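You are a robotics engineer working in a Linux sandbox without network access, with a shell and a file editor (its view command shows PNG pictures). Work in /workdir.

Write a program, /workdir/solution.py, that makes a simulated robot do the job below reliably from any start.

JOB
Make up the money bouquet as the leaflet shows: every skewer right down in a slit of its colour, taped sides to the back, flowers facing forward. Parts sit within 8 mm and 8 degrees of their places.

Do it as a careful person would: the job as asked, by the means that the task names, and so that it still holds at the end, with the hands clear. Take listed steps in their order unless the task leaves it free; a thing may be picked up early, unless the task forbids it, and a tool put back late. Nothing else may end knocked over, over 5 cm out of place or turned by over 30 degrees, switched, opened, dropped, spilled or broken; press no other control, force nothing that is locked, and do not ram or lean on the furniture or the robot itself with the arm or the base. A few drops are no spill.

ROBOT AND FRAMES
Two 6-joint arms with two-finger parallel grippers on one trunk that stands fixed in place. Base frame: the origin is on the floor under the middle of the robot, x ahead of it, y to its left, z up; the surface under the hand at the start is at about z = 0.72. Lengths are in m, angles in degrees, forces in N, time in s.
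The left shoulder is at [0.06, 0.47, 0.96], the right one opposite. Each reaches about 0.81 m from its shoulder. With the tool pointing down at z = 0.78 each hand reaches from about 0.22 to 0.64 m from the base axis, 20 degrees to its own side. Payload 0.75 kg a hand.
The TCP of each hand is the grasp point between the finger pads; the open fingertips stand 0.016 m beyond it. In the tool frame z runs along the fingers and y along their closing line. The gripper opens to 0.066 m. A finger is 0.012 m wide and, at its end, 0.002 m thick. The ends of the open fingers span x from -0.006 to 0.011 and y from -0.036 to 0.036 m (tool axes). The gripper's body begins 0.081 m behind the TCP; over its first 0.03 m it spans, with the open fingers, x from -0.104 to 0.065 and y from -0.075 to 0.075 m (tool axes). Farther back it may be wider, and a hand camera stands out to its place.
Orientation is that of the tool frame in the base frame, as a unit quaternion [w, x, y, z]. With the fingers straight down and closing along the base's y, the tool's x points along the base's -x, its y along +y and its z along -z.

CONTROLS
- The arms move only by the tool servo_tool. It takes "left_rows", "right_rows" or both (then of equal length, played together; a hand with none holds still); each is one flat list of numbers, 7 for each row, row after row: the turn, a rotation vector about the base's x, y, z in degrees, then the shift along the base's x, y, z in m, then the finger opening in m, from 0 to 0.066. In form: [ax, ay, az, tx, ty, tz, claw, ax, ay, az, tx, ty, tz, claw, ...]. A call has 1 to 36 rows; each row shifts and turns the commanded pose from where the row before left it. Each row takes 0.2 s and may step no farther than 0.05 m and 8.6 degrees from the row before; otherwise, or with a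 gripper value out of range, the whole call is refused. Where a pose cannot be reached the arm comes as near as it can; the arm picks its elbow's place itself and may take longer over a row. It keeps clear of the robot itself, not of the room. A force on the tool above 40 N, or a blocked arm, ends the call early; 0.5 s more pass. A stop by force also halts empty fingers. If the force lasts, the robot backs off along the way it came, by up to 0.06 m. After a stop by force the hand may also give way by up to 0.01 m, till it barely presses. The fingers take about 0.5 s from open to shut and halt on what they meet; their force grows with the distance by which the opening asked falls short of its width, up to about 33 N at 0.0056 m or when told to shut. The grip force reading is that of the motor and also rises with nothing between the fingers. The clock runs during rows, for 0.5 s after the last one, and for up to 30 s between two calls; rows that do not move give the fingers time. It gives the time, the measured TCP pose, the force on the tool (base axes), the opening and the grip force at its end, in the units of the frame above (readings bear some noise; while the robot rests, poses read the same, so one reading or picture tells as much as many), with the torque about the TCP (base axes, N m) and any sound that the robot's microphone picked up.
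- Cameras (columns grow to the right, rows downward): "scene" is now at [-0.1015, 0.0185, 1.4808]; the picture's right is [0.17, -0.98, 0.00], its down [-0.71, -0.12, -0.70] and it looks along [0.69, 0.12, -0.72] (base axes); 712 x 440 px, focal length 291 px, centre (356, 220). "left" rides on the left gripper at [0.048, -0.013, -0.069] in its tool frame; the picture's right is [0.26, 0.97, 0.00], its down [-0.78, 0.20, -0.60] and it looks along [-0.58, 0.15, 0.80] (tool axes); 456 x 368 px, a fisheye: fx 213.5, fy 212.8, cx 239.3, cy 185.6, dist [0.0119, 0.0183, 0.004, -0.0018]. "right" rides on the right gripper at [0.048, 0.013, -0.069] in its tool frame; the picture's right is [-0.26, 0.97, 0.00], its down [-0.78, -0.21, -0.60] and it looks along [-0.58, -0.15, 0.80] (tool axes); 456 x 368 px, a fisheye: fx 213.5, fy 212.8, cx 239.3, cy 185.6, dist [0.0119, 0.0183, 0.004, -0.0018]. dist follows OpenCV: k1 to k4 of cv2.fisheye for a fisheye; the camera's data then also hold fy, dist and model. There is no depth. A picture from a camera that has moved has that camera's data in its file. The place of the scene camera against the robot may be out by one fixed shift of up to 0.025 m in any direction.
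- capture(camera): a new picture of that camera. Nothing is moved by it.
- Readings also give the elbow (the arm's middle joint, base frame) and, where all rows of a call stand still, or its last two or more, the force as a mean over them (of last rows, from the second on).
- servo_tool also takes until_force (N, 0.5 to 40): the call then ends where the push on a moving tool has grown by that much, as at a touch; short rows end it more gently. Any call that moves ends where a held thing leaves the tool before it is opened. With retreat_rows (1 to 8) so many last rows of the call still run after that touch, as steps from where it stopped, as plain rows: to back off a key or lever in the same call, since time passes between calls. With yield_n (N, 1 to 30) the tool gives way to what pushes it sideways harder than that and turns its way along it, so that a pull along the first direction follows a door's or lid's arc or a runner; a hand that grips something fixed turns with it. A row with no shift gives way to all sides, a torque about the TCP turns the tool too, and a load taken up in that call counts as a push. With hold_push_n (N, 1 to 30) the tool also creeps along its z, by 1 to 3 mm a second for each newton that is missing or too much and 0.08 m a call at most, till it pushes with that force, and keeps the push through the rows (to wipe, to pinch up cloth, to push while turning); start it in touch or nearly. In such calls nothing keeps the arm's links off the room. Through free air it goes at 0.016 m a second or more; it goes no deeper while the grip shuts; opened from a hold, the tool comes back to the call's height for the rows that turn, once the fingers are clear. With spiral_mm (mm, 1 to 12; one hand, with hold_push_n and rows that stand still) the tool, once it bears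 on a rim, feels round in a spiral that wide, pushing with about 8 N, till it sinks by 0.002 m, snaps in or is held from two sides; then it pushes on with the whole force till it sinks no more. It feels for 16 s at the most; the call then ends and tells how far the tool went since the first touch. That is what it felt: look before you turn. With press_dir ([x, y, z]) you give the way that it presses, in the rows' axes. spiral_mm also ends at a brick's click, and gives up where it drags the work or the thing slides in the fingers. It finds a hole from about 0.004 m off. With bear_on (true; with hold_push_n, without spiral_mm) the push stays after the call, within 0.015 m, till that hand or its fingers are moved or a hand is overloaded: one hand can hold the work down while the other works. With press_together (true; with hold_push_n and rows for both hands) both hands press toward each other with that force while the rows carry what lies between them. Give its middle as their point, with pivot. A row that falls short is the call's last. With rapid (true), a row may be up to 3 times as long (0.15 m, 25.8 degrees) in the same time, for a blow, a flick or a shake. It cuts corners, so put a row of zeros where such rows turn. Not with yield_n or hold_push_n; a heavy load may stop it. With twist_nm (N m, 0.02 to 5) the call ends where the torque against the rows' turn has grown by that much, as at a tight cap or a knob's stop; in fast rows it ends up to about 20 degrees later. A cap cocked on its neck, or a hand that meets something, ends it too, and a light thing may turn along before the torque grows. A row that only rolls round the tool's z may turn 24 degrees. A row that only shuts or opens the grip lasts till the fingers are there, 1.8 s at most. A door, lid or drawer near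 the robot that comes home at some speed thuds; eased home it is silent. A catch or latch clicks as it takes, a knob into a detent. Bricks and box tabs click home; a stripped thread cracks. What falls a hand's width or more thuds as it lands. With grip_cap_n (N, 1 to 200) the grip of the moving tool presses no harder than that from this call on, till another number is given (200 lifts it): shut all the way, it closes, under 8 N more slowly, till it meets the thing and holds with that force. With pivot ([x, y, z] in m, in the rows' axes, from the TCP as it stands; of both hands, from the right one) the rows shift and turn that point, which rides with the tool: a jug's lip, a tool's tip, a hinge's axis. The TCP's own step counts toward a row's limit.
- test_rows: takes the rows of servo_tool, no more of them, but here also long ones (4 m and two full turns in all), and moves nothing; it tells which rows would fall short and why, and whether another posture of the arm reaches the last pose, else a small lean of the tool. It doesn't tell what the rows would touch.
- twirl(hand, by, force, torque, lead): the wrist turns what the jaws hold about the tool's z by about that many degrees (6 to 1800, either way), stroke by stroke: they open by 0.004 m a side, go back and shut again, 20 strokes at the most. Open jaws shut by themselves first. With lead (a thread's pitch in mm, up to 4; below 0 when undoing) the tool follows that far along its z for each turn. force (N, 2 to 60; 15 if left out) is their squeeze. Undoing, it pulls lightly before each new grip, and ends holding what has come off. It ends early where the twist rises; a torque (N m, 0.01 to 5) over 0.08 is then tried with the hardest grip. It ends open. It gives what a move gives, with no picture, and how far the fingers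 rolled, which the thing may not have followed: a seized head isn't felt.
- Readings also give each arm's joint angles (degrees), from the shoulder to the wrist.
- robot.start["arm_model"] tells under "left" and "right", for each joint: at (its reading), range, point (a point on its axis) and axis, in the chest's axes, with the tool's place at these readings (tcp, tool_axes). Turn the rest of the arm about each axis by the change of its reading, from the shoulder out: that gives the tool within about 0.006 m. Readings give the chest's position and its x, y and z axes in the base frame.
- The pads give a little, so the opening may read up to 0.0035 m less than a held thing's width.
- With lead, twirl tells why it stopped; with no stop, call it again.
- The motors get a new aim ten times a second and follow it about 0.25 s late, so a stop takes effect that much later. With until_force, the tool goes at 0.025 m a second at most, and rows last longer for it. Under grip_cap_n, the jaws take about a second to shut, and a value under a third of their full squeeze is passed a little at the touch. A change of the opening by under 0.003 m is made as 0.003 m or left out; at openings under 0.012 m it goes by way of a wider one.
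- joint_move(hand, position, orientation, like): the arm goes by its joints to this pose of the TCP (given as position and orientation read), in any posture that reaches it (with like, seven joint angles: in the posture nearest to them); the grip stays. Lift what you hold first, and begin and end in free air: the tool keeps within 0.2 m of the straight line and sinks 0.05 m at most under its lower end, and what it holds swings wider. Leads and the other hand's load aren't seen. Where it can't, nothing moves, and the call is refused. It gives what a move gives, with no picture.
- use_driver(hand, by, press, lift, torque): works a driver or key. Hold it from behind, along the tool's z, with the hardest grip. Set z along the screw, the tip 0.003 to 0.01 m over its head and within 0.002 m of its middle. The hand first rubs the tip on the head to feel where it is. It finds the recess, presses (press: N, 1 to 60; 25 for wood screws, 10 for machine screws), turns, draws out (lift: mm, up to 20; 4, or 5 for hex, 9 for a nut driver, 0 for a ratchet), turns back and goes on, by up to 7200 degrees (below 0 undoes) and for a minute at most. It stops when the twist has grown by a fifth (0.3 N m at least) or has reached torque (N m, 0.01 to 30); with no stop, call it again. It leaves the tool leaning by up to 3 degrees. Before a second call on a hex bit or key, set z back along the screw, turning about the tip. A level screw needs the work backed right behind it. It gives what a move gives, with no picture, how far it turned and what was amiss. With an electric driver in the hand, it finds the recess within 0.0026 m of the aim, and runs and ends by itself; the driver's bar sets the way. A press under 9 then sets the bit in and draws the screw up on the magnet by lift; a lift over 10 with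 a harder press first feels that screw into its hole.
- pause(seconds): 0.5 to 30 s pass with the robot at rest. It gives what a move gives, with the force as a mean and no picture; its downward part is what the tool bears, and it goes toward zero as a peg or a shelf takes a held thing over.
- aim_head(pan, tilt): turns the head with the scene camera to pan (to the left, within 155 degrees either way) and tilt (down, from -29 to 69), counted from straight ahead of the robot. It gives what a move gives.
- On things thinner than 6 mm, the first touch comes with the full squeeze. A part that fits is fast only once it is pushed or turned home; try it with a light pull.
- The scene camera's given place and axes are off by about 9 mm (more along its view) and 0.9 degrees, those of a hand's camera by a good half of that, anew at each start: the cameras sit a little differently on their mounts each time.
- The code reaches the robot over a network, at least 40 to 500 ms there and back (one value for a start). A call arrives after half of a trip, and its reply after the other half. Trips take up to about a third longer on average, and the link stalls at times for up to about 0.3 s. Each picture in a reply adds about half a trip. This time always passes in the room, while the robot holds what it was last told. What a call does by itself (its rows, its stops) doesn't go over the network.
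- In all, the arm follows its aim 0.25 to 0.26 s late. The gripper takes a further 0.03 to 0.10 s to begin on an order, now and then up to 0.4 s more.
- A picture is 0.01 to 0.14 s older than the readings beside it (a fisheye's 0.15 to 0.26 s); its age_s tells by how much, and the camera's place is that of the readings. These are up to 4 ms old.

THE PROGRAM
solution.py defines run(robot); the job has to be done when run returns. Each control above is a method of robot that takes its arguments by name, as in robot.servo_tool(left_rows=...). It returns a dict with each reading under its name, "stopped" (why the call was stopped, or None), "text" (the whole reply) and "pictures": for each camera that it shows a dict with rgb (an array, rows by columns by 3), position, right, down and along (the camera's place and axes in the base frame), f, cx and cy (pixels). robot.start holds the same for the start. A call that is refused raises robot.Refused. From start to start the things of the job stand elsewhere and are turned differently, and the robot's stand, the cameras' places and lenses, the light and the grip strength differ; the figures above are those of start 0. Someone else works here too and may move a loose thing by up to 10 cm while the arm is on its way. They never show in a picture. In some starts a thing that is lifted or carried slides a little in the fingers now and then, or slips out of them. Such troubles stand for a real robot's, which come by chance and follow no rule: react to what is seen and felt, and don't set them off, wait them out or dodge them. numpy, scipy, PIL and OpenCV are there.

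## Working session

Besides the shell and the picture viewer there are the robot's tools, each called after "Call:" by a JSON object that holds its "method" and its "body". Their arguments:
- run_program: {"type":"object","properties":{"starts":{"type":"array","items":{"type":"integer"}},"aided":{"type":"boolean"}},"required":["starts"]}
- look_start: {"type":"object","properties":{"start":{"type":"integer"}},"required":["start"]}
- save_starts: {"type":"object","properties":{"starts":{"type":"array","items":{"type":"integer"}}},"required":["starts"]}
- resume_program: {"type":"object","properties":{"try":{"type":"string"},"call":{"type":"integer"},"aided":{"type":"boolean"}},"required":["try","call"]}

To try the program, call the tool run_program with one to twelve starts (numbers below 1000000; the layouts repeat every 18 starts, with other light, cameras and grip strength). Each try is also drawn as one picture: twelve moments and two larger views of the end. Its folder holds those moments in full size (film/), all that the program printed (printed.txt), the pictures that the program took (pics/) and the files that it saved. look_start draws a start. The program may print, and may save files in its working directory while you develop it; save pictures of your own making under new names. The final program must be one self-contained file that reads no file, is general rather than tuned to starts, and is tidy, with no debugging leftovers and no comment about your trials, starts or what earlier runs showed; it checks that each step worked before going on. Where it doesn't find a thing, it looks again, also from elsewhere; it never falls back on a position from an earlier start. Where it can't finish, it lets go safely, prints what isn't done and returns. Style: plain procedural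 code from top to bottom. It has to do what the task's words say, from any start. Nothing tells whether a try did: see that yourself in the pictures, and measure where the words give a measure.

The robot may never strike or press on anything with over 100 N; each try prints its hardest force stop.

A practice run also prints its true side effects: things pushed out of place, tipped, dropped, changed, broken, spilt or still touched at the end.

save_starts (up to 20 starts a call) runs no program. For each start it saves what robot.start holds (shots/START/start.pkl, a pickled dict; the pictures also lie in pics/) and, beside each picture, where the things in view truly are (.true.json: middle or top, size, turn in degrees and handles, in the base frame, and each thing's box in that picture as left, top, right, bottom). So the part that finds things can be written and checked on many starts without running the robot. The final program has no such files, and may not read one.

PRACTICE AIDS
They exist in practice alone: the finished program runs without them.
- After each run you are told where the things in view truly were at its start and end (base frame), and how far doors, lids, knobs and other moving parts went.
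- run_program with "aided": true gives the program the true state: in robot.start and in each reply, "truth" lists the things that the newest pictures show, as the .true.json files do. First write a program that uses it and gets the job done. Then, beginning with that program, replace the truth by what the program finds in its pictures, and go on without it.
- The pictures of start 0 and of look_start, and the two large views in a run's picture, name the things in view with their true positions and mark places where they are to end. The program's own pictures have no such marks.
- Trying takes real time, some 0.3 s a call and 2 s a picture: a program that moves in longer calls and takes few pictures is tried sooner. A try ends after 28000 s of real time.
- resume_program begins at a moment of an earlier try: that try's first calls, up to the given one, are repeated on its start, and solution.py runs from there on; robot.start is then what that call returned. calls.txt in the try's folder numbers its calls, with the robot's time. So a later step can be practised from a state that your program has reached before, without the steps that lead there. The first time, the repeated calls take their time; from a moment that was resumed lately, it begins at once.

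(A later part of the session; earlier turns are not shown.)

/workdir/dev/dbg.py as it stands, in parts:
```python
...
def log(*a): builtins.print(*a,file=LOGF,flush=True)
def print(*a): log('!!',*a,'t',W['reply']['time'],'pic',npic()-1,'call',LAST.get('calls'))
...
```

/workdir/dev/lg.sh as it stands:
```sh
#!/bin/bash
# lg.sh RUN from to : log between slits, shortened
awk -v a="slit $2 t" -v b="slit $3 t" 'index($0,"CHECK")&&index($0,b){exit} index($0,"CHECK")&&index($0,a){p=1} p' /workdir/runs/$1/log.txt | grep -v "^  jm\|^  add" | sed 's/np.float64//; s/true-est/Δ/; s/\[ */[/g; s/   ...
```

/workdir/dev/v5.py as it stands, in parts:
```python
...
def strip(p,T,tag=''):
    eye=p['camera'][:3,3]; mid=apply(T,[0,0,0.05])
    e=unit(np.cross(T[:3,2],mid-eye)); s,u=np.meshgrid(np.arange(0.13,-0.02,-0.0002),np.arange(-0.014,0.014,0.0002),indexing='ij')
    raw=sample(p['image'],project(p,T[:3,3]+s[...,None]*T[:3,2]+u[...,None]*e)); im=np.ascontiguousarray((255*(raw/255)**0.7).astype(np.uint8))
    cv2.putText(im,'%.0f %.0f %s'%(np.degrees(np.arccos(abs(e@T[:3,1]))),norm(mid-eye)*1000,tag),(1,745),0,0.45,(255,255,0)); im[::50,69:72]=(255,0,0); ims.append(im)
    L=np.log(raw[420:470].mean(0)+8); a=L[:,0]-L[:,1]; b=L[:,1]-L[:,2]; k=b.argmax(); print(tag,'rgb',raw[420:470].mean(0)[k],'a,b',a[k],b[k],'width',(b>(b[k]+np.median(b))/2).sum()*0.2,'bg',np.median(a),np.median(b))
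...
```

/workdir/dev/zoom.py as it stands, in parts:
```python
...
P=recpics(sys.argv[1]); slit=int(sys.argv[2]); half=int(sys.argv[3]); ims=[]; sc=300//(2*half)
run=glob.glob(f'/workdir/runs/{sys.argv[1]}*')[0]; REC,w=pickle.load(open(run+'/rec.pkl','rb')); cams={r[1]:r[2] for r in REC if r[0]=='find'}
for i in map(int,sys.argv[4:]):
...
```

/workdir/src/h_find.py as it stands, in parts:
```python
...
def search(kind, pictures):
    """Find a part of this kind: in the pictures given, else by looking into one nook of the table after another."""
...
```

```bash
cd /workdir && ls runs | tail -8; ls runs/026_start1; dev/lg.sh 026_start1 0 6 210
```

```text
025_start6
025_start7
026_start0
026_start1
026_start2
026_start3
026_start6
026_start7
calls.txt
film
film.png
log.txt
pics
printed.txt
rec.pkl
solution.py
CHECK 151 slit 0 t 364.8 real 206 cpu 17 pic 33
 examine l True pic 33-34 rot [0.5 -1.5] tip [1.2 -4.3 -0. ] sd 0.5 6.0 22 Δ [3.4 2.7 2.1] tilt 1/2 yaw -90
 PICK note ('left', (1.7), 'face(s226,a75,u) > front(s77,p20,u)')
 grip l 0.0002 26.1
 PASS l face(s226,a75,u) > front(s77,p20,u) call 171
 examine r True pic 35-36 rot [0.1 -0.2] tip [1.4 2.5 0.6] sd 0.4 0.7 33 Δ [2.2 1.5 -1.1] tilt 50/50 yaw 36
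 grip r 0.0049 26.0
 PUT r front(s77,p20,u) call 193
 examine l True pic 37-38 rot [0.8 1. ] tip [1.7 0.4 -0.2] sd 0.6 1.0 33 Δ [0.8 1.5 -1.4] tilt 15/15 yaw -90
 home r [-0.6 -0.6 -3.1]
 glance l True pic 39 rot [-0.2 -0.4] tip [0.8 -0.4 2.1] sd 1.5 1.1 3 Δ [-0.1 1.3 -3.3] tilt 13/13 yaw -90
 enter True [0.8 -0.1 4.9] [0.7 0.3 4. ] [0.5 0. 0.6] [0.1 -0.2 -2.6] [0. 0.2 -6.8] [0.1 0. -10.7] lag 1 call 213
 examine l True pic 40-41 rot [0.3 0.1] tip [-0.6 0.3 0. ] sd 0.7 3.0 22 Δ [-0.1 2. -3.5] tilt 13/13 yaw -90
 in_mouth True TRUE [-1. 0.8 -14.2] tilt 13/14
 push to 35: [10.7 17.2 22.3 24.1 24.6]
 depth r 32.0 pic 42 rot [-0. 0.] tip [0. 0.2 -0. ] sd 3.0 3.0 2 TRUE [-0.5 0.8 -32.6] tilt 13/14
SLIT 0 done
CHECK 229 slit 1 t 515.2 real 326 cpu 27 pic 43
 examine l True pic 43-44 rot [-0.3 -1.8] tip [-1.7 -4.1 -0.1] sd 0.5 6.0 22 Δ [7. 1.7 2.1] tilt 1/2 yaw -90
 PICK note ('left', (2.4), 'face(s226,a150,u) > edge(s42,p20,f)')
 grip l 0.0002 25.4
 PASS l face(s226,a150,u) > edge(s42,p20,f) call 251
 examine r True pic 45-47 45x rot [1.5 0.2] tip [-0.1 9.3 -1. ] sd 0.3 0.5 33 Δ [4.5 0.1 1.5] tilt 25/24 yaw -23
 grip r 0.0048 25.7
 PUT r edge(s42,p20,f) call 277
 examine l True pic 48-49 rot [0.7 0.4] tip [-0.9 0.8 7.6] sd 0.4 1.0 23 Δ [2.2 -0. -6.4] tilt 21/20 yaw -86
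 home r [-0.7 0.3 -3.1]
 glance l True pic 50 rot [-1. 0.5] tip [0.6 -1. 1.2] sd 1.4 1.2 3 Δ [3. -1.6 -7.5] tilt 22/21 yaw -85
 enter True [1.1 1.5 5.2] [1.2 1.3 5.2] [0.6 -0.5 -0.9] [0.1 -0.6 -3.1] [0.3 -0.6 -5. ] [0.4 -0.3 -6.3] [0.4 0.1 -8.8] [0.4 -0.3 -10.8] lag 9 call 299
 examine l False pic 51-51 rot [1.3 0.4] tip [-0.4 1.4 0. ] sd 3.0 3.0 2 Δ [2.7 -1.6 -7.6] tilt 21/20 yaw -86
 in_mouth False TRUE [4.3 0.7 -17.8] tilt 21/20
 glance l True pic 52 rot [0. -0.] tip [0.2 0.1 0. ] sd 1.4 1.1 3 Δ [3.2 -1.4 -7.3] tilt 20/19 yaw -87
 enter True [0.3 2.2 2.3] [0.5 1.2 -0.7] [0.7 1.2 -2.1] [0.6 1.3 -4.7] [0.7 1.1 -6.5] [1.1 1.2 -9.2] lag 6 call 312
 examine l False pic 53-53 rot [-0. -0.] tip [-0.2 0.5 -0. ] sd 3.0 3.0 2 Δ [5.1 0.2 -8.1] tilt 22/19 yaw -86
 in_mouth False TRUE [7. 2.2 -15.7] tilt 22/20
 examine l False pic 54-54 rot [-0. -0.] tip [-0.2 0.5 -0. ] sd 5.0 5.0 2 Δ [4.9 0.8 -8. ] tilt 23/20 yaw -86
 examine l True pic 57-59 rot [-0.8 -7.6] tip [4.1 -0.7 -4.1] sd 0.5 0.9 333 Δ [3.4 -0.4 -2.7] tilt 22/22 yaw -87
 find_in_hand True Δ [3.4 -0.4 -2.7] tilt 22/22 yaw -87
!! pink slit: it has moved in the fingers t 716.1 pic 59 call 330
 PUT r edge(s42,p16,f) call 330
 examine l True pic 60-61 rot [0.6 1.7] tip [-3.7 0.1 -1.9] sd 0.5 0.9 23 Δ [4.2 0.8 -0.9] tilt 20/21 yaw -87
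 glance l False pic 62 Δ [3.9 0.6 -1.9] tilt 19/19 yaw -87
 enter False [0.7 1.6 2.8] [1.1 1.6 2.8] [1.5 1.6 2.7] [1.6 1.7 2.5] lag 7 call 349
 glance l False pic 63 Δ [5. 2.4 -1.9] tilt 20/19 yaw -86
 home r [-0.2 -0.7 -3. ]
 glance l False pic 64 Δ [5. 1.8 -2.2] tilt 20/20 yaw -87
 enter False [1. 1.5 4. ] [1.2 1.4 2.3] [1.4 1.3 2.2] [1.5 1.4 2.3] lag 7 call 360
 glance l False pic 65 Δ [6.4 1.9 -1.8] tilt 20/19 yaw -87
 examine l True pic 66-68 rot [0.4 -0.1] tip [2.9 1.2 3. ] sd 0.5 0.6 233 Δ [3. 0.2 -3.8] tilt 19/18 yaw -87
 glance l True pic 69 rot [-0.2 0.1] tip [0.4 -0. 0.4] sd 1.4 1.0 3 Δ [2.5 -1.2 -3.6] tilt 19/19 yaw -87
 enter False [0.6 1.4 2.9] [0.7 1.3 2. ] [0.9 1.4 1.8] [1.2 1.6 1.8] lag 7 call 381
 glance l True pic 70 rot [-0.9 0.8] tip [0.2 -1. 1.8] sd 2.8 1.6 3 Δ [-2.5 2.3 -2.1] tilt 20/20 yaw -87
 glance l True pic 71 rot [0.5 -0.2] tip [-1.5 -0.4 -0.7] sd 1.6 1.0 3 Δ [-0.9 3.6 -2.6] tilt 20/19 yaw -88
 home r [-0.5 0.6 2.1]
 enter False [1.1 1.4 6. ] [1.8 2.1 4.5] [2.4 3.3 5.4] [2.6 3.5 4.8] lag 6 call 394
 glance l True pic 72 rot [-0. 0.] tip [-0.3 -0.3 0. ] sd 2.8 1.5 3 Δ [-4.5 7.6 1. ] tilt 19/18 yaw -87
 examine l False pic 73-74 rot [0.5 0.9] tip [-9.8 7.9 5.5] sd 1.3 0.9 23 Δ [-4.3 8.1 0.8] tilt 19/19 yaw -87
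 examine l False pic 76-79 77x 78x 79x rot [1.6 -1.3] tip [-6.8 -7. -0.3] sd 4.1 7.0 2 Δ [58. 7.8 -10. ] tilt 19/31 yaw -87
 find_in_hand False Δ [58. 7.8 -10. ] tilt 19/31 yaw -87
 examine l False pic 82-85 83x 84x 85x rot [8.4 1.1] tip [-2.1 10.9 1.1] sd 7.1 7.0 2 Δ [50.7 2.9 -28.1] tilt 19/24 yaw -87
 find_in_hand False Δ [50.7 2.9 -28.1] tilt 19/24 yaw -87
!! pink slit: it is no longer in the hand t 876.0 pic 85 call 433
 examine l True pic 86-87 rot [0.5 -0.6] tip [-3.5 -5.3 -0.1] sd 0.7 6.0 22 Δ [4.3 1.6 2.1] tilt 1/1 yaw -90
 PICK note ('left', (2.4), 'face(s226,a105,f) > edge(s42,p20,f)')
 grip l 0.0001 25.5
 PASS l face(s226,a105,f) > edge(s42,p20,f) call 456
 examine r True pic 88-89 rot [0.6 0.2] tip [1.1 4.4 1.1] sd 0.5 0.6 23 Δ [1.7 1.3 -0.2] tilt 47/47 yaw -46
 grip r 0.0048 25.7
 PUT r edge(s42,p20,f) call 474
 examine l True pic 90-92 rot [0.6 -0.2] tip [-0.4 0.7 3.1] sd 0.4 0.8 223 Δ [3.6 0.8 -3.2] tilt 21/20 yaw -86
 home r [-0.5 -0.6 -4.7]
 glance l True pic 93 rot [-0. 0.] tip [-0. -0.1 0. ] sd 1.5 0.9 3 Δ [3.8 0.3 -3.2] tilt 21/20 yaw -85
 enter True [1.1 1.9 2.3] [1.2 2. 1.1] [0.4 1. -6.1] [0.1 1. -9.5] lag -2 call 493
 examine l False pic 94-94 rot [0.5 0.2] tip [-0.2 0.7 0. ] sd 3.0 3.0 2 Δ [7.7 1.1 -4.4] tilt 24/20 yaw -85
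 in_mouth False TRUE [9.3 3.1 -11.8] tilt 24/20
 glance l True pic 95 rot [-0.1 0.1] tip [-0.2 -0.4 0. ] sd 1.5 0.8 3 Δ [7.8 1.4 -4.2] tilt 23/19 yaw -86
 enter True [0.1 2. 4.8] [0.2 2.2 2.6] [0.1 2.2 -0.9] [0.2 1.4 -4.9] [-0.1 1.5 -8.9] [0.4 1.6 -10.6] lag 2 call 505
 examine l False pic 96-96 rot [-0. -0.] tip [-0.2 0.5 -0. ] sd 3.0 3.0 2 Δ [8.3 3.1 -4.8] tilt 24/19 yaw -85
 in_mouth False TRUE [8.6 4.4 -12.6] tilt 24/20
 examine l True pic 97-98 rot [-0.5 3.4] tip [-1.6 0.4 2.2] sd 0.4 0.9 23 Δ [2.1 0.4 -4.7] tilt 23/23 yaw -86
 glance l True pic 99 rot [-0.2 -0.1] tip [0.4 -0.3 0.7] sd 1.4 1.0 3 Δ [1.9 0.3 -5.3] tilt 21/20 yaw -87
 enter True [-0.1 1.7 4.4] [-0.2 1.8 1.4] [-0.1 1.9 1.1] [-0.1 2.1 -0.5] [-0.4 2. -3. ] [-0.3 1.7 -4.8] [-0.4 1.8 -9. ] [-0.2 1.8 -12.9] lag 7 call 528
 examine l False pic 100-100 rot [-0. -0.] tip [-0.1 0.2 -0. ] sd 3.0 3.0 2 Δ [3.4 0.6 -6.3] tilt 20/18 yaw -86
 in_mouth False TRUE [2.4 1.8 -18. ] tilt 20/20
 home r [-0.9 -0.8 -7. ]
 glance l True pic 101 rot [-1.1 1. ] tip [-0.7 -1.2 0.7] sd 1.4 1.1 3 Δ [4.5 -1.5 -5.9] tilt 24/22 yaw -88
 home r [-0.8 -0.9 -3.1]
 enter True [2. 1.3 0.7] [2. 0.9 -1.2] [1.9 0. -4.2] [2.4 0. -4.7] [2.6 -0.2 -7.4] [2.5 0. -8.6] [2.6 -0.1 -8.6] lag 11 call 540
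 examine l False pic 102-102 rot [1.8 0.5] tip [-0.6 2.1 0. ] sd 3.0 3.0 2 Δ [4.9 -1.2 -6.8] tilt 24/22 yaw -86
 in_mouth False TRUE [11. 3.8 -14.4] tilt 24/20
 examine l True pic 103-104 rot [1.1 2. ] tip [-3.6 0.9 -0.4] sd 0.4 1.1 23 Δ [2.6 -0.9 -4.8] tilt 22/22 yaw -86
 glance l True pic 105 rot [-1.5 0.3] tip [0.6 -2.3 2.3] sd 1.6 1.6 3 Δ [1.6 -2.3 -6.6] tilt 20/21 yaw -86
 enter True [-1.2 0.8 5.7] [-0.9 0.8 5.4] [-0.5 0.5 5.1] [0.3 -0.6 -0.6] [0.5 -0.7 -1.7] [0.5 -1. -7.8] [1.1 -1. -10.2] lag 2 call 561
 examine l False pic 106-106 rot [1.5 0.4] tip [-0.7 2.5 0.1] sd 3.0 3.0 2 Δ [4.1 -0.4 -6.6] tilt 21/19 yaw -87
 in_mouth False TRUE [4.9 0.1 -15.7] tilt 21/20
 glance l True pic 107 rot [0.1 0.9] tip [-1. 0.8 -1. ] sd 1.4 1.3 3 Δ [3.8 -2.3 -5.5] tilt 20/20 yaw -87
 enter True [1.1 2.6 4.5] [1.6 0.3 0. ] [1.6 -0. -0.8] [2. 0.1 -1.2] [2.2 0.1 -2. ] [2.3 -0.6 -5.3] [2.7 -0.5 -8.6] [2.7 -0.5 -10.2] lag 9 call 578
 examine l False pic 108-108 rot [2.1 0.5] tip [-0.7 2.7 0.1] sd 3.0 3.0 2 Δ [4.8 -0.8 -6.4] tilt 21/19 yaw -87
 in_mouth False TRUE [8.8 -2.1 -15.4] tilt 21/20
 examine l True pic 109-110 rot [1.6 3.1] tip [-5.4 1.5 -1. ] sd 0.5 0.9 23 Δ [4. -0.3 -4.5] tilt 22/21 yaw -87
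!! pink slit: the slit is out of reach t 1103.3 pic 110 call 584
 PASS r edge(s42,p9,f) > face(s226,a135,f) call 584
 examine l True pic 111-112 rot [0.9 0.9] tip [-2.4 0.6 -2.9] sd 0.4 1.0 23 Δ [0.9 3.9 -1.4] tilt 28/29 yaw -19
 grip l 0.0001 25.8
 PASS l face(s226,a135,f) > edge(s42,p20,f) call 607
 examine r True pic 113-115 113x rot [-0.9 0.5] tip [0.3 0.1 -1.9] sd 0.3 0.5 33 Δ [3.1 -0.2 1.1] tilt 14/14 yaw -20
 grip r 0.0048 25.7
 PUT r edge(s42,p20,f) call 632
 examine l True pic 116-117 rot [0.6 -0.3] tip [0.2 0.9 6.9] sd 0.4 1.1 23 Δ [2.1 -0.7 -6.4] tilt 20/19 yaw -86
 home r [0.4 0.4 -2.4]
 glance l True pic 118 rot [-0.8 -0.2] tip [0.4 -1.8 1.6] sd 1.5 1.4 3 Δ [2.4 -0.4 -7.4] tilt 21/20 yaw -86
 home r [-0.7 -1.9 -1.8]
 enter False [0.3 0. 1.6] [0.6 0.4 0.7] [1.3 0.5 -0.8] [1.7 0.5 -1. ] lag 6 call 651
 glance l True pic 119 rot [-1.3 2.3] tip [-0.7 -1. 0.7] sd 2.5 2.2 3 Δ [1.8 -0. -8.8] tilt 24/23 yaw -85
 glance l True pic 120 rot [-0.3 0.3] tip [-0.4 -0.6 0.2] sd 1.3 1.2 3 Δ [2.4 -0.8 -9. ] tilt 21/20 yaw -86
 enter True [0.3 1. 4.1] [0.5 0.3 2.5] [0.7 0.3 2.8] [1. 0. 1.] [1. -0.1 -1.6] [1. -0.2 -2.9] [0.8 -0.3 -6.6] [0.7 -0.1 -7.3] [0.9 -0.1 -7.5] lag 11 call 667
 examine l False pic 121-121 rot [1.3 0.4] tip [-0.7 2.2 0. ] sd 3.0 3.0 2 Δ [4.4 -0.8 -9.3] tilt 21/19 yaw -86
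 in_mouth False TRUE [5.8 0. -15.5] tilt 21/20
 examine l True pic 122-123 rot [0.7 2.3] tip [-1.9 1.7 2.7] sd 0.4 0.9 23 Δ [1.1 -2.3 -11. ] tilt 22/21 yaw -87
 glance l False pic 124 Δ [2.6 -2.4 -11.1] tilt 20/19 yaw -87
 enter False [-0.2 1.9 5.2] [0.6 1.3 3.5] [1.1 1.2 -0.1] [0.9 1.3 -2.9] [1.2 1.4 -3.8] [1.3 1.4 -3.9] [1.4 1.4 -4. ] lag 11 call 689
 glance l False pic 125 Δ [7.7 -0.9 -12.3] tilt 23/19 yaw -86
 home r [-1. -1.5 -2.5]
 glance l False pic 126 Δ [6.2 -1.8 -12.2] tilt 23/20 yaw -87
 enter False [1.6 0.6 4. ] [1.8 0.7 3.8] [1.8 1.2 3.3] [1.8 1.2 3. ] lag 7 call 700
 glance l False pic 127 Δ [7.1 -1.5 -12.4] tilt 23/19 yaw -87
 examine l True pic 128-129 rot [3.5 -6.9] tip [11.9 4.4 -1.1] sd 0.5 0.9 33 Δ [10.2 1.2 -11.6] tilt 24/13 yaw -87
 glance l True pic 130 rot [-1.1 1. ] tip [-4.6 -3.4 1.3] sd 2.3 1.4 3 Δ [-6.2 -1.9 -7.8] tilt 21/21 yaw -88
 home r [1.2 -0.9 -1.7]
 enter True [0.5 0.9 2.4] [0.6 0.6 1.9] [0.6 0.5 1.7] [0.7 0.5 1.7] [0. 0. -1.1] [-0.7 -0. -3. ] [-1. 0.1 -5.6] [-0.8 0.3 -6.9] [-1. 0.4 -11.3] lag 3 call 725
 examine l True pic 131-132 rot [-1.7 -0. ] tip [-5.7 -0.9 0. ] sd 0.5 3.0 22 Δ [-1.6 -2.8 -9.2] tilt 19/21 yaw -87
 in_mouth False TRUE [-6.2 1.6 -21.1] tilt 19/20
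 home r [0. -0.3 -3.2]
 glance l True pic 133 rot [-1.3 1.5] tip [0.7 -0.8 0.7] sd 1.5 1.2 3 Δ [4.2 1.6 -12.7] tilt 27/23 yaw -84
 home r [-0. -2.9 -3.1]
 enter False [1.2 1.3 0.3] [1.1 1.3 0.2] [1.2 1.1 0.2] [1.2 1.1 0.2] lag 7 call 740
 glance l True pic 134 rot [-1.6 1.9] tip [0. -2.7 4.1] sd 3.0 2.2 3 Δ [-3.3 3.5 -11.3] tilt 26/25 yaw -86
 examine l True pic 135-136 rot [3.8 -9.6] tip [7.4 10.1 2.8] sd 0.5 0.9 33 Δ [6.5 -0. -13.2] tilt 25/16 yaw -86
 glance l True pic 137 rot [-1.5 0.8] tip [-2.4 -4.4 2.9] sd 2.6 1.9 3 Δ [5.5 -0.4 -16.6] tilt 28/21 yaw -86
 home r [3.5 1.8 6.8]
 enter False [2.5 -0.9 11.6] [2.4 -0.8 11.6] [1.6 -0.3 10.8] [1.8 -0.7 10.7] [1.8 -1.3 10.7] [1.8 -1.5 10.6] [2. -1.5 10.6] lag 6 call 759
 glance l True pic 138 rot [-0.7 2.1] tip [-1.2 0.6 -1.2] sd 2.7 1.9 3 Δ [2.7 2.3 -10.6] tilt 27/20 yaw -93
 glance l True pic 139 rot [0.2 -0.4] tip [-2.6 -0.8 -0. ] sd 1.8 1.5 2 Δ [4.6 0.6 -11.1] tilt 26/20 yaw -90
 home r [0.9 0.4 2.4]
 enter False [0.9 1.1 6.5] [1.4 1.3 6.5] [1.6 0.7 6.2] [1.8 1. 6.2] lag 7 call 772
 glance l True pic 140 rot [-0.8 2.1] tip [-2.3 -0.9 0. ] sd 3.0 3.0 2 Δ [4.5 0.9 -11.2] tilt 27/21 yaw -90
!! pink slit: the skewer does not find its slit t 1353.2 pic 140 call 774
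 PUT r edge(s42,p23,f) call 774
 examine l True pic 141-142 rot [5.7 -4.8] tip [5.9 10.7 -0.4] sd 0.5 0.9 33 Δ [10.2 1.8 -10.5] tilt 27/14 yaw -93
 home r [0.1 -1. -5.3]
 glance l True pic 143 rot [-0.4 1.1] tip [-2.3 -0.8 0. ] sd 1.6 1.5 2 Δ [9.4 0.7 -12.2] tilt 34/22 yaw -92
 home r [1.7 2.5 8.2]
 enter False [0.4 1.5 12.7] [0.5 1.8 10.3] [0.4 1.8 5. ] [0.6 1.7 1.6] [0.7 2.5 0.4] [1. 2.6 0.5] [1. 2.6 0.6] [1.1 2.6 0.6] lag 7 call 799
 glance l True pic 144 rot [-0.8 3.6] tip [-3.7 -0.9 0.1] sd 3.0 3.0 2 Δ [6.4 1.3 -11. ] tilt 34/23 yaw -93
 glance l True pic 145 rot [-0.3 1.1] tip [-1.6 -0.5 0. ] sd 1.5 1.5 2 Δ [7.2 0.2 -10.8] tilt 29/20 yaw -95
 enter False [-0.3 0.9 3.8] [0.3 1.2 4. ] [1. 1.9 4.1] lag 6 call 812
 glance l True pic 146 rot [-0.5 2.1] tip [-2.6 -0.8 0.1] sd 3.0 3.0 2 Δ [5.2 0.3 -9.8] tilt 28/21 yaw -95
 examine l True pic 147-148 rot [2.4 -8.1] tip [11.2 3.2 -1.7] sd 0.5 0.8 33 Δ [11.9 1.7 -8.9] tilt 28/14 yaw -95
 home r [-0.2 -2. -7.3]
 glance l False pic 149 Δ [10.9 1.2 -9.9] tilt 36/21 yaw -94
 home r [-0.6 -1. -5.8]
 enter False [1.2 2. -1.9] [0.3 2.1 -4. ] [0.2 2.2 -4.1] [0.2 2.2 -3.9] [0.3 2.4 -4.1] lag 11 call 828
 glance l True pic 150 rot [-1.5 5. ] tip [-7.1 -2.9 0.4] sd 3.4 3.0 2 Δ [8.4 1.6 -8.9] tilt 35/25 yaw -94
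 glance l True pic 151 rot [-0.1 0.2] tip [-0.8 -0.4 0. ] sd 1.5 1.5 2 Δ [9.2 1.9 -8.2] tilt 29/19 yaw -95
 enter False [2.1 1.4 5.8] [1.9 1.4 2.6] [1.9 1.6 1.7] [2.2 2. 1.8] [2.4 2.1 1.9] lag 7 call 844
 glance l True pic 152 rot [-0.7 1.4] tip [-1.1 -0.5 -0. ] sd 3.0 3.0 2 Δ [8.4 2.3 -8.4] tilt 28/19 yaw -94
 examine l True pic 153-154 rot [2.3 -5.8] tip [8.9 4. 0.5] sd 0.5 0.8 33 Δ [11.5 2.2 -8.6] tilt 29/14 yaw -95
 home r [-2.3 -3. -11.3]
 glance l False pic 155 Δ [10.4 0.8 -10.5] tilt 37/22 yaw -93
 home r [-1.7 -2.2 -8.5]
 enter False [-0.8 1.5 -5. ] [-1. 1.6 -4.6] [-1. 1.5 -5.2] [-1.2 1.4 -4.9] lag 11 call 857
 glance l True pic 156 rot [-1.4 4.4] tip [-6. -2.5 0.3] sd 3.3 3.0 2 Δ [7.7 1.1 -9.5] tilt 36/25 yaw -93
 home r [-0.5 0.3 2.3]
 glance l True pic 157 rot [-0.5 0.2] tip [-1.3 -1.7 1. ] sd 1.7 1.1 3 Δ [8.9 1.7 -9.5] tilt 28/18 yaw -96
 enter False [-0.2 3.1 2.7] [0. 3.3 2.7] [0.8 4.1 3.1] lag 6 call 868
 glance l True pic 158 rot [-0.7 1.3] tip [-1.7 -0.9 0. ] sd 3.0 3.0 2 Δ [8. 1.6 -9.3] tilt 28/20 yaw -95
 examine l True pic 159-160 rot [2.5 -4.5] tip [7.8 4.6 2.1] sd 0.5 0.8 33 Δ [10.2 1.9 -10.9] tilt 28/15 yaw -95
 glance l True pic 161 rot [-0.2 0.4] tip [-2.4 -0.7 0. ] sd 1.6 1.5 2 Δ [10.3 0.7 -12.4] tilt 34/20 yaw -95
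 home r [-0.2 1.9 1.4]
 enter False [0.1 0.8 5.8] [-0.3 0.7 0.3] [-0.2 1.1 -0.4] [-0.1 1.3 -0.3] [0. 1.3 -0.3] [0.1 1.3 -0.3] lag 7 call 888
 glance l True pic 162 rot [-1.2 2.1] tip [-0.4 -3.4 7.9] sd 3.5 2.5 3 Δ [1.1 4.7 -14.6] tilt 33/21 yaw -93
 glance l True pic 163 rot [-0. 0.] tip [-2.6 -0.7 -0. ] sd 1.7 1.5 2 Δ [4.8 4.8 -16. ] tilt 32/20 yaw -95
 home r [0.8 2.6 2.9]
 enter False [0.7 3. 7.5] [0.9 3.4 7.6] [1.3 3.6 7.6] [1.4 3.6 7.5] lag 7 call 901
 glance l True pic 164 rot [-1.2 3.1] tip [-2.8 -3.5 4.7] sd 3.3 2.4 3 Δ [-2.2 9.5 -16.4] tilt 31/21 yaw -94
!! pink slit: the skewer does not find its slit t 1475.4 pic 164 call 903
 PASS r edge(s42,p20,f) > face(s226,a135,f) call 903
 examine l True pic 165-166 rot [-0.5 8.3] tip [-17.5 9.5 22.4] sd 0.4 1.2 32 Δ [-13. -24.4 -17.5] tilt 67/64 yaw -50
!! pink slit: the grasp is out of reach t 1500.7 pic 166 call 912
 PASS r edge(s42,p12,f) > face(s226,a135,f) call 912
 examine l True pic 167-168 rot [-0.5 1.7] tip [-1.9 -0.3 1. ] sd 0.4 1.1 33 Δ [-4.2 -14.7 -30.2] tilt 35/35 yaw -57
 grip l 0.0 19.9
 PASS l face(s226,a135,f) > edge(s42,p20,f) call 933
 examine r False pic 169-172 169x 170x 171x 172x Δ [11.4 101.2 -137.5] tilt 90/55 yaw -24
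 examine r False pic 177-180 177x 178x 179x 180x Δ [53.6 106.6 -118.9] tilt 90/51 yaw -24
 find_in_hand False Δ [53.6 106.6 -118.9] tilt 90/51 yaw -24
 examine r False pic 185-188 185x 186x 187x 188x Δ [70.5 112.6 -108.4] tilt 90/50 yaw -24
 find_in_hand False Δ [70.5 112.6 -108.4] tilt 90/50 yaw -24
!! pink slit: it is no longer in the hand t 1673.1 pic 188 call 991
 examine l True pic 189-190 rot [0.5 -1.2] tip [-1.5 -1.8 -0.1] sd 0.6 6.0 22 Δ [5.6 0.9 2.1] tilt 1/1 yaw -90
 PICK note ('left', (2.4), 'face(s226,a150,u) > edge(s42,p20,f)')
 grip l 0.0001 26.2
 PASS l face(s226,a150,u) > edge(s42,p20,f) call 1012
 examine r True pic 191-193 191x rot [0.7 0.4] tip [-1.5 7.9 -0.7] sd 0.3 0.7 33 Δ [5.2 0.4 1.4] tilt 40/40 yaw -29
 grip r 0.0048 26.1
 PUT r edge(s42,p20,f) call 1036
 examine l True pic 194-195 rot [0.9 -0.2] tip [0.7 1.3 6.4] sd 0.4 1.0 23 Δ [1.9 -0.2 -5.1] tilt 20/19 yaw -86
 glance l True pic 196 rot [-0.8 -0.2] tip [0.7 -1.7 2.1] sd 1.6 1.5 3 Δ [1.8 0. -7.1] tilt 21/20 yaw -86
 enter True [0.6 1. 3.1] [0.6 0.6 0.3] [0.7 0.7 -0.5] [0.6 0.7 -1.5] [0.6 0.6 -3.1] [0.6 0.5 -5.6] [0.7 0.5 -9.3] lag 7 call 1056
 examine l False pic 197-197 rot [-0.3 -0.1] tip [-0.3 1.1 -0. ] sd 3.0 3.0 2 Δ [3. 1.3 -8. ] tilt 22/20 yaw -86
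 in_mouth False TRUE [4.1 4.3 -15.8] tilt 22/20
 home r [0.2 1.8 1.2]
 glance l True pic 198 rot [-0.6 0.4] tip [0.5 -0.4 0.5] sd 1.4 1.2 3 Δ [1.5 0.4 -7.2] tilt 22/21 yaw -86
 enter True [1. 1.3 3.5] [1.2 1. 0.5] [1.4 0.8 -0.6] [1.3 0.4 -3.2] [1.4 0.3 -6.2] [1.7 0.2 -8.6] [2. 0.3 -9.4] lag 8 call 1069
 examine l True pic 199-200 rot [0.2 0.1] tip [0.2 2.1 0. ] sd 0.5 3.0 22 Δ [2.2 -0.7 -7.6] tilt 23/20 yaw -86
 in_mouth True TRUE [6.3 4.4 -16.3] tilt 23/20
 push to 23: [9.5 16.4 23.2]
 depth r 32.4 pic 201 rot [-0. 0.] tip [0. 0.5 -0. ] sd 3.0 3.0 2 TRUE [1.5 0.8 -33.3] tilt 20/20
SLIT 1 done
CHECK 1084 slit 2 t 1852.9 real 1609 cpu 99 pic 202
 examine l True pic 202-203 rot [0.5 -0.6] tip [-4.8 -1.8 -0.1] sd 0.6 6.0 22 Δ [3.6 -0.5 2.1] tilt 1/1 yaw -90
 PICK note ('left', (2.4), 'face(s226,a165,u) > front(s57,p30,u)')
 grip l 0.0001 25.6
 PASS l face(s226,a165,u) > front(s57,p30,u) call 1109
 examine r True pic 204-206 204x rot [-0.6 -0.4] tip [1.5 3.9 -0.2] sd 0.3 0.8 33 Δ [5.4 1.5 0.7] tilt 8/7 yaw -8
 grip r 0.005 26.5
 PUT r front(s57,p30,u) call 1135
 examine l True pic 207-208 rot [1.2 0.4] tip [0.8 0.4 0.7] sd 0.5 0.7 33 Δ [1.7 2.2 -0.1] tilt 20/21 yaw -94
 glance l True pic 209 rot [-0.3 -0.1] tip [0.9 -0.5 1.6] sd 1.5 1.1 3 Δ [0.9 2.9 -1.4] tilt 19/20 yaw -94
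 enter True [0.5 -1.2 2.4] [0.4 -0.6 1.9] [0.5 -0.6 -0.7] [0.8 -0.8 -2.7] [0.4 -0.2 -6.9] [0.2 -0.9 -10.9] lag 4 call 1156
 examine l True pic 210-211 rot [0.5 0.1] tip [0.1 0.7 0. ] sd 0.4 3.0 22 Δ [0.5 3.5 -2.2] tilt 19/20 yaw -94
 in_mouth True TRUE [1. 1.2 -13.8] tilt 19/20
 push to 35: [10.9 16.2 23.5 30.3 30.6 30.9 30.9]
 depth r 32.3 pic 212 rot [0. 0.] tip [0.1 -0.4 -0. ] sd 3.0 3.0 2 TRUE [2.2 -0.1 -33.4] tilt 20/20
SLIT 2 done
CHECK 1174 slit 3 t 2017.2 real 1750 cpu 109 pic 213
 loose note 0 pic 212
 loose note 2 0.11 [-172.4 -72.9 -4. ] 0.09 [-180.3 -124. 49.9] pic 214
 loose note 3 0.12 [-67.6 -174.2 23. ] 0.10 [-100.4 -96.7 20. ] pic 217
 settle False
 examine r False pic 220-222 220x 221x 222x Δ [30.5 53. 34. ] tilt 20/0 yaw -93
!! pink slit: it is not where it was t 2089.5 pic 222 call 1209
 examine l False pic 223-226 223x 224x 226x rot [-0.1 0. ] tip [0.4 4. -0. ] sd 6.0 6.0 2 Δ [-125.6 -39.1 -91. ] tilt 90/0 yaw -24
!! pink slit: it is not where it was t 2120.9 pic 226 call 1223
 loose note 0 pic 226
 loose note 2 0.14 [-173.1 60.4 -6.4] 0.10 [-259.3 -70.7 -6.4] pic 228
 loose note 3 0.11 [-150.9 141.3 13.9] 0.10 [-192.1 98.2 -6.4] pic 231
 settle ('UP', 'tape 0.02 body 0.06', 'Δ [77.2 163.4 -2.6] tilt 90/90 yaw -24')
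 examine l False pic 232-237 237x rot [-0.5 1.1] tip [2.7 0.5 -0. ] sd 0.5 5.0 22222 Δ [77.2 163.4 -2.6] tilt 90/90 yaw -24
!! pink slit: it is not where it was t 2198.9 pic 237 call 1259
 loose note 0 pic 237
 loose note 2 0.14 [-209.3 -201. -37. ] 0.12 [-181.3 -152.9 -31. ] pic 239
 loose note 3 0.13 [-197.8 -106.9 -9.9] 0.12 [-216.6 -152. -4. ] pic 242
 settle False
 loose note 3 0.15 [-197.4 -45. -42.4] 0.12 [-76.7 -208.3 -6.4] pic 245
 settle False
 settle ('down', 'tape 0.88 body 0.08', 'Δ [217.9 6.2 99.5] tilt 20/57 yaw -93')
 examine l False pic 246-248 246x 247x 248x Δ [217.9 6.2 99.5] tilt 20/57 yaw -93
!! pink slit: it is not where it was t 2292.3 pic 248 call 1299
 loose note 0 pic 248
 loose note 2 0.16 [-65.7 -210.1 -9.9] 0.15 [-138.1 -94.5 -16. ] pic 250
 loose note 3 0.11 [-69.3 -152.6 41. ] 0.11 [-101.7 -200.8 -6.4] pic 253
 settle False
 loose note 3 0.11 [-175.8 8.5 8. ] 0.11 [-172.6 64.4 8. ] pic 256
 settle False
 examine r False pic 259-261 259x 260x 261x Δ [12.6 44.9 34. ] tilt 20/0 yaw -93
!! pink slit: it is not where it was t 2387.6 pic 261 call 1346
 examine r False pic 262-261 Δ [-19.4 18.8 34. ] tilt 20/0 yaw -93
!! pink slit: it is not where it was t 2388.8 pic 261 call 1347
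 loose note 0 pic 261
 loose note 2 0.14 [-183.7 -116.1 -33.9] 0.10 [-43.2 -172.1 14.1] pic 263
 loose note 3 0.13 [-148.6 -66.5 23. ] 0.10 [-152.5 -100.4 5. ] pic 266
 settle False
 settle ('down', 'tape 0.58 body 0.10', 'Δ [198.8 55.7 64.2] tilt 20/87 yaw -93')
 examine l False pic 267-269 267x 268x 269x Δ [198.8 55.7 64.2] tilt 20/87 yaw -93
!! pink slit: it is not where it was t 2445.7 pic 269 call 1375
 loose note 0 pic 269
 loose note 2 0.12 [-143.2 -64.2 32. ] 0.11 [-213.9 -110.2 -9.9] pic 271
 loose note 3 0.13 [-109.7 -170.4 5.6] 0.12 [-55.1 -78.2 29. ] pic 274
 settle False
 loose note 3 0.13 [-114.6 -195.4 -6.4] 0.11 [-272.8 -112.7 41. ] pic 277
 settle False
 examine r False pic 280-282 280x 281x 282x Δ [94.6 15.1 34. ] tilt 20/0 yaw -93
!! pink slit: it is not where it was t 2554.2 pic 282 call 1426
SLIT 3 FAILED
CHECK 1426 slit 4 t 2554.2 real 2094 cpu 130 pic 283
 examine r False pic 283-282 Δ [-19.4 22.8 34. ] tilt 20/0 yaw -93
!! pink slit: it is not where it was t 2555.4 pic 282 call 1427
 loose note 0 pic 282
 loose note 2 0.14 [-102.3 -165.7 -7. ] 0.13 [-118.4 5.8 14.1] pic 284
 loose note 3 0.13 [-18.3 -212.1 11. ] 0.13 [-73.3 -201. 23. ] pic 287
 settle False
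 loose note 3 0.15 [-222.9 81.3 -45.9] 0.12 [-145. 111.4 -40. ] pic 290
 settle False
 settle ('UP', 'tape 0.21 body 0.00', 'Δ [133.5 100.5 -4.7] tilt 90/68 yaw -24')
 examine r False pic 291-293 291x 292x 293x Δ [133.5 100.5 -4.7] tilt 90/68 yaw -24
!! pink slit: it is not where it was t 2644.3 pic 293 call 1468
 loose note 0 pic 293
 loose note 2 0.16 [-219.4 -30.5 -42.4] 0.16 [-69.2 -190.7 2.1] pic 295
 loose note 3 0.16 [-225.4 -30.3 -57.9] 0.11 [-203. -53.1 -45.9] pic 298
 settle False
 loose note 3 0.19 [-18.1 -189.7 -1. ] 0.15 [-88.5 -166.4 2.1] pic 301
 settle False
 examine l False pic 304-306 304x 305x 306x Δ [83. -14.9 34. ] tilt 20/0 yaw -87
!! pink slit: it is not where it was t 2738.1 pic 306 call 1515
 loose note 0 pic 306
 loose note 2 0.16 [-208.9 -72.6 29. ] 0.13 [-244.1 -162.3 2.1] pic 308
 loose note 3 0.13 [-147.7 65.6 -6.4] 0.08 [-167.1 -10.3 11. ] pic 311
 settle False
 settle ('down', 'tape 0.27 body 0.10', 'Δ [44.9 149.9 -47.8] tilt 90/64 yaw -24')
 examine l False pic 312-315 312x 314x 315x rot [-1.5 1.3] tip [-1.4 0.2 -9.9] sd 5.0 1.2 3 Δ [44.9 149.9 -47.8] tilt 90/64 yaw -24
!! pink slit: it is not where it was t 2815.3 pic 315 call 1551
 loose note 0 pic 315
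 loose note 2 0.14 [-29. -123.5 2.1] 0.14 [-62.9 -161. 2.1] pic 317
 loose note 3 0.13 [-68.4 -144.5 -1. ] 0.12 [-47.9 -88.1 41. ] pic 320
 settle False
 loose note 3 0.11 [-57.1 -171.7 8. ] 0.10 [-22.6 -141.7 8. ] pic 323
 settle False
 examine r False pic 326-325 Δ [-3.3 6.9 34. ] tilt 20/0 yaw -93
!! pink slit: it is not where it was t 2914.3 pic 325 call 1592
 examine l False pic 326-325 Δ [-13.2 -10.2 38. ] tilt 13/0 yaw -90
!! pink slit: it is not where it was t 2920.7 pic 325 call 1594
 loose note 0 pic 325
 loose note 2 0.13 [-156.6 -71. 8. ] 0.09 [-226.8 -69.3 -6.4] pic 327
 loose note 3 0.13 [-121.9 -148.5 -1. ] 0.11 [-151.4 -145.1 8. ] pic 330
 settle False
 examine r False pic 333-335 333x 334x 335x Δ [316.4 117.7 34. ] tilt 20/0 yaw -93
!! pink slit: it is not where it was t 2990.6 pic 335 call 1627
 examine r False pic 336-338 336x 337x 338x Δ [300. 241.7 34. ] tilt 20/0 yaw -93
!! pink slit: it is not where it was t 3016.5 pic 338 call 1638
SLIT 4 FAILED
CHECK 1638 slit 5 t 3016.5 real 2362 cpu 149 pic 339
 examine r True pic 339-340 rot [-0.1 -1.3] tip [5.2 -3. 0.1] sd 0.5 6.0 22 Δ [-0.4 -0.4 1.6] tilt 1/1 yaw -90
 PICK wafers ('right', (2.7), 'face(s169,a60,u)')
 grip r 0.0134 7.6
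 PUT r face(s169,a60,u) call 1657
time limit
CHECK 1658 end t 3073.2 real 2400 cpu 155 pic 341
```

```bash
cd /workdir && cat > dev/sum.py <<'EOF'
"""sum.py RUN [from to]: one line per slit"""
import sys,re,glob
lo,hi=(int(sys.argv[2]),int(sys.argv[3])) if len(sys.argv)>3 else (0,99)
for run in sorted(glob.glob(f'/workdir/runs/{sys.argv[1]}*')):
    print('==',run.split('/')[-1]); out=[]; t0=0; slit=-1
    def flush(t):
        if out and lo<=slit<=hi or out and slit<0:
            o=[]
            for x in out:
                if o and o[-1][0]==x: o[-1][1]+=1
                else: o.append([x,1])
            s=' '.join(x+('*%d'%n if n>1 else '') for x,n in o)
            print('%d (%.0fs) %s'%(slit,t-t0,s[:int(sys.argv[4]) if len(sys.argv)>4 else 420]))
    for l in open(run+'/log.txt'):
        w=l.split()
        if not w: continue
        if w[0]=='CHECK':
            t=float(w[w.index('t')+1]); flush(t); out=[]; t0=t; slit=int(w[3]) if w[2]=='slit' else 99
        elif w[0]=='PICK': m=re.search(r"'(left|right)'.*?'(\w+\(.*?\))",l); out.append('K:'+(m[1][0]+' '+m[2] if m else 'none'))
        elif w[0]=='PASS': out.append('>'+w[4])
        elif w[0] in('PUT','PRESS'): out.append(w[0]+w[1])
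        elif w[0]=='enter': out.append('E'+'-+'[w[1]=='True'])
        elif w[0]=='in_mouth': m=re.search(r'TRUE \[(.*?)\]',l); out.append('M'+'-+'[w[1]=='True']+('(%.0f)'%-float(m[1].split()[2]) if m else ''))
        elif w[0]=='depth': m=re.search(r'TRUE \[(.*?)\]',l); out.append('D%s'%w[2]+('/%.1f'%-float(m[1].split()[2]) if m else ''))
        elif w[0]=='examine' and w[2]=='False': out.append('x')
        elif w[0]=='find_in_hand': out.append('fih'+w[1][0])
        elif w[0]=='settle' : out.append('settle'+('-' if w[1]=='False' else '+'))
        elif w[0]=='!!': out.append('!['+re.sub(r'.*slit: | t \d.*','',l.strip())[-24:]+']')
        elif w[0]=='STOPPED': m=re.search(r'(\d+)(\.\d)? N',l); out.append('STOP'+(m[1] if m else 'left' if 'left the' in l else ':'+' '.join(w[3:6])))
        elif w[0]=='SOUND': out.append('SND:'+' '.join(w[2:-2])[:30])
        elif w[0]=='SLIT' and w[2]!='done': out.append('FAILED')
        elif w[0] in('Traceback','REFUSED','time'): out.append(w[0])
EOF
python3 dev/sum.py 026_start2; python3 dev/sum.py 026_start3;  python3 dev/sum.py 026_start6;  python3 dev/sum.py 026_start7; python3 dev/sum.py 026_start0
```

```text
== 026_start2
-1 (410s) settle+*2
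0 (206s) K:r face(s226,a15,f) >front(s77,p20,u) REFUSED*4 ![ee way for the right arm] >front(s77,p20,u) PUTl E+ M+(12) D32.6/32.6
1 (112s) K:l front(s57,p40,u) PUTl E+ M+(12) D32.6/32.8
2 (130s) K:l front(s57,p30,u) PUTl E+ M+(12) D32.6/33.1
3 (110s) K:l face(s226,a90,u) PUTl E+ M+(13) D32.0/33.3
4 (234s) K:l face(s189,a150,u) >face(s226,a60,u) PUTr E+ M-(4) E+ M-(3) E+ M+(11) D32.9/29.3
5 (190s) K:r face(s169,a60,u) >edge(s60,p20,f) PUTl E+ M+(6) D36.5/32.5
6 (211s) K:r face(s147,a15,u) >front(s57,p30,u) PUTl E+ M+(10) D36.2/33.0
7 (222s) K:r face(s165,a90,u) PUTr E+ M+(8) D22.2/18.6 PRESSr D27.2/22.1 PRESSl D36.7/32.9
8 (190s) K:r face(s125,a90,u) PUTr E+ M+(11) ![ skewer does not go down] PUTr E+ M+(2) D35.3/34.0
9 (537s) K:r face(s112,a75,u) PUTr E-*7 E+ x M-(-1) ![r does not find its slit] PUTr x fihT ![has moved in the fingers] >edge(s22,p-160,u) x*2 fihF x fihF ![is no longer in the hand] REFUSED*3 time
== 026_start3
-1 (396s) settle+*2
0 (131s) K:l face(s226,a75,u) >front(s77,p20,u) PUTr E+ M+(15) D30.4/32.9
1 (247s) K:l face(s226,a150,f) >front(s57,p30,u) PUTr E-*2 E+ M+(11) D22.2/23.3 PRESSr D32.6/33.3
2 (183s) K:l face(s226,a105,f) >front(s57,p30,u) REFUSED*4 ![ree way for the left arm] >front(s57,p30,u) PUTr E+ M+(12) D32.9/33.4
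3 (99s) K:l front(s52,p40,u) PUTl E+ M+(12) D32.1/33.0
4 (189s) K:l face(s189,a150,u) >face(s226,a60,u) PUTr E+ M+(10) D32.4/33.1
5 (1105s) K:r face(s169,a75,u) PUTr E+ M-(2) E+ M+(8) ![ skewer does not go down] PUTr E-*2 E+ M-(2) E+ M-(8) E+ M+(10) ![ skewer does not go down] PUTr E+ M-(-12) E- E+ M-(-16) E+ M-(-16) E+ M-(-4) E- E+ M-(-6) E+ M-(-6) ![r does not find its slit] PUTr x fihT ![has moved in the fingers] PUTr x fihT ![has moved in the fingers] PUTr x fihT ![has moved in the fingers] PUTr x*2 fihF fihT ![has moved in the fingers] PUTr E+ M-(-4
== 026_start6
-1 (423s) settle+*2
0 (182s) K:l face(s226,a75,u) >front(s77,p20,u) PUTr E+ M+(16) D29.1/28.5 PRESSr D33.0/32.9
1 (340s) K:l front(s52,p30,u) >face(s151,a180,f) >front(s52,p30,u) >face(s151,a180,f) >front(s52,p30,u) PUTl E-*2 E+ M+(16) D32.1/33.1
2 (180s) K:l face(s226,a90,f) >edge(s42,p20,f) PUTr E+ M+(17) D31.7/33.0
3 (142s) K:l front(s52,p40,u) PUTl E+ M-(6) E+ M+(13) D32.8/32.9
4 (315s) K:l face(s189,a150,u) ![kewer sticks in the rack] K:l face(s151,a135,u) STOP40 ![kewer sticks in the rack] K:l face(s189,a135,f) >face(s226,a60,u) REFUSED PUTr E- E+ M+(13) D33.5/33.0
5 (249s) K:r face(s169,a75,u) PUTr E+ M+(10) ![ skewer does not go down] PUTr E+ M+(10) ![ skewer does not go down] PUTr E+ M+(12) D14.8/32.5 PRESSr D15.8/32.5 PRESSr D35.2/32.5
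6 (158s) K:r face(s147,a30,f) PUTr E-*2 E+ M+(11) D37.4/33.0
7 (124s) K:r face(s165,a75,u) PUTr E- E+ M+(1) D35.7/41.6
8 (134s) K:r face(s125,a90,f) PUTr E+ M+(10) D25.1/22.6 PRESSr D36.2/33.9
9 (155s) K:r face(s112,a90,u) PUTr E- E+ M+(13) D30.6/33.3
10 (112s) K:none ![ is no way to pick it up] K:none ![ is no way to pick it up] K:none ![ is no way to pick it up] K:none ![ is no way to pick it up] K:none ![ is no way to pick it up] K:none ![ is no way to pick it up] K:none ![ is no way to pick it up] K:none ![ is no way to pick it up] FAILED
11 (188s) K:l tips(s15,p-180,u) >face(s100,a60,f) PUTr E+ time
== 026_start7
-1 (538s) settle+ settle-*4 settle+
0 (229s) K:l face(s226,a75,u) >front(s77,p20,u) PUTr E+ M+(16) ![ skewer does not go down] PUTr E-*2 E+ M+(14) D27.2/27.5 PRESSr D32.6/32.9
1 (103s) K:l front(s57,p30,u) PUTl E+ M+(16) D32.5/33.5
2 (141s) K:l face(s226,a105,f) >edge(s42,p20,f) PUTr E+ M+(14) D33.1/33.1
3 (101s) K:l front(s52,p40,u) PUTl E+ M+(10) D32.2/33.1
4 (851s) K:l face(s189,a150,u) >face(s226,a60,u) PUTr E+ M+(4) DNone/45.6*3 ![ is not seen in its slit] settle-*4 x ![it is not where it was] settle-*3 settle+ x ![it is not where it was] settle-*4 x ![it is not where it was] settle-*4 x ![it is not where it was] settle-*4 x ![it is not where it was] settle-*4 x ![it is not where it was] settle-*2 x ![it is not where it was] FAILED
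5 (207s) K:r face(s169,a45,u) PUTr E- E+ M+(-0) D26.4/149.5 PRESSr ![ingers closed on nothing] D28.4/149.5 PRESSr ![ingers closed on nothing] D32.2/149.5
6 (363s) K:r face(s147,a15,u) STOPleft >front(s57,p30,u) STOPleft x*2 fihF x fihF ![is no longer in the hand] settle+ K:none ![ is no way to pick it up] K:none ![ is no way to pick it up] K:none ![ is no way to pick it up] K:none ![ is no way to pick it up] K:none ![ is no way to pick it up] K:none ![ is no way to pick it up] K:none ![ is no way to pick it up] FAILED
7 (162s) K:r face(s140,a45,u) PUTr E+ M+(8) D25.8/17.0 PRESSr D41.3/32.9
8 (139s) K:r face(s125,a90,f) PUTr E+ M+(12) ![ skewer does not go down] PUTr E+ M+(10) DNone/33.8 D30.2/33.8
9 (233s) K:r face(s112,a75,u) PUTr E-*7 E+ M+(1) ![ skewer does not go down] PUTr E+ M+(0) D32.6/33.3
10 (95s) K:none ![ is no way to pick it up] K:none ![ is no way to pick it up] K:none ![ is no way to pick it up] K:none ![ is no way to pick it up] K:none ![ is no way to pick it up] K:none ![ is no way to pick it up] K:none ![ is no way to pick it up] K:none ![ is no way to pick it up] FAILED
11 (86s) x ![it is not where it was] time
== 026_start0
-1 (448s) settle+*2
0 (122s) K:l front(s67,p40,u) PUTl E+ M+(12) D32.9/32.9
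1 (111s) K:l front(s57,p40,u) PUTl E+ M+(18) D32.4/32.8
2 (158s) K:l face(s226,a75,f) >front(s52,p30,u) PUTr E+ M+(12) D33.0/33.3
3 (122s) K:l face(s226,a105,f) PUTl E+ M+(12) D32.8/33.5
4 (174s) K:l face(s189,a150,u) >face(s226,a60,u) PUTr E+ M+(11) D32.6/33.4
5 (835s) x ![it is not where it was] K:r face(s169,a75,u) >edge(s60,p20,f) x*2 fihF x fihF ![is no longer in the hand] K:r face(s169,a60,u) STOPleft >edge(s60,p20,f) STOPleft x*2 fihF x fihF ![is no longer in the hand] K:r face(s169,a60,u) ![the hand met something] K:r face(s169,a75,f) >edge(s60,p20,f) PUTl E+ M+(12) STOP44 D25.9/26.5 PRESSl D35.0/32.5
6 (200s) K:r face(s147,a15,u) >front(s57,p30,u) PUTl E+ M+(12) D36.9/33.0
7 (278s) K:r face(s165,a90,u) PUTr E-*6 E+ M+(7) D23.8/19.5 PRESSr D31.2/27.5
8 (143s) K:r face(s125,a90,f) PUTr E+ M+(4) D22.2/21.6 PRESSr D33.8/31.2
9 (166s) K:r face(s112,a75,u) PUTr E- E+ M+(10) D20.4/21.4 PRESSl D32.6/33.3
10 (134s) K:r edge(s18,p-180,u) >face(s100,a120,u) PUTl ![ree way for the left arm] PUTl ![ree way for the left arm] PUTl ![ree way for the left arm] PUTl ![ree way for the left arm] PUTl ![ree way for the left arm] PUTl ![ree way for the left arm] PUTl ![ree way for the left arm] PUTl time
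```

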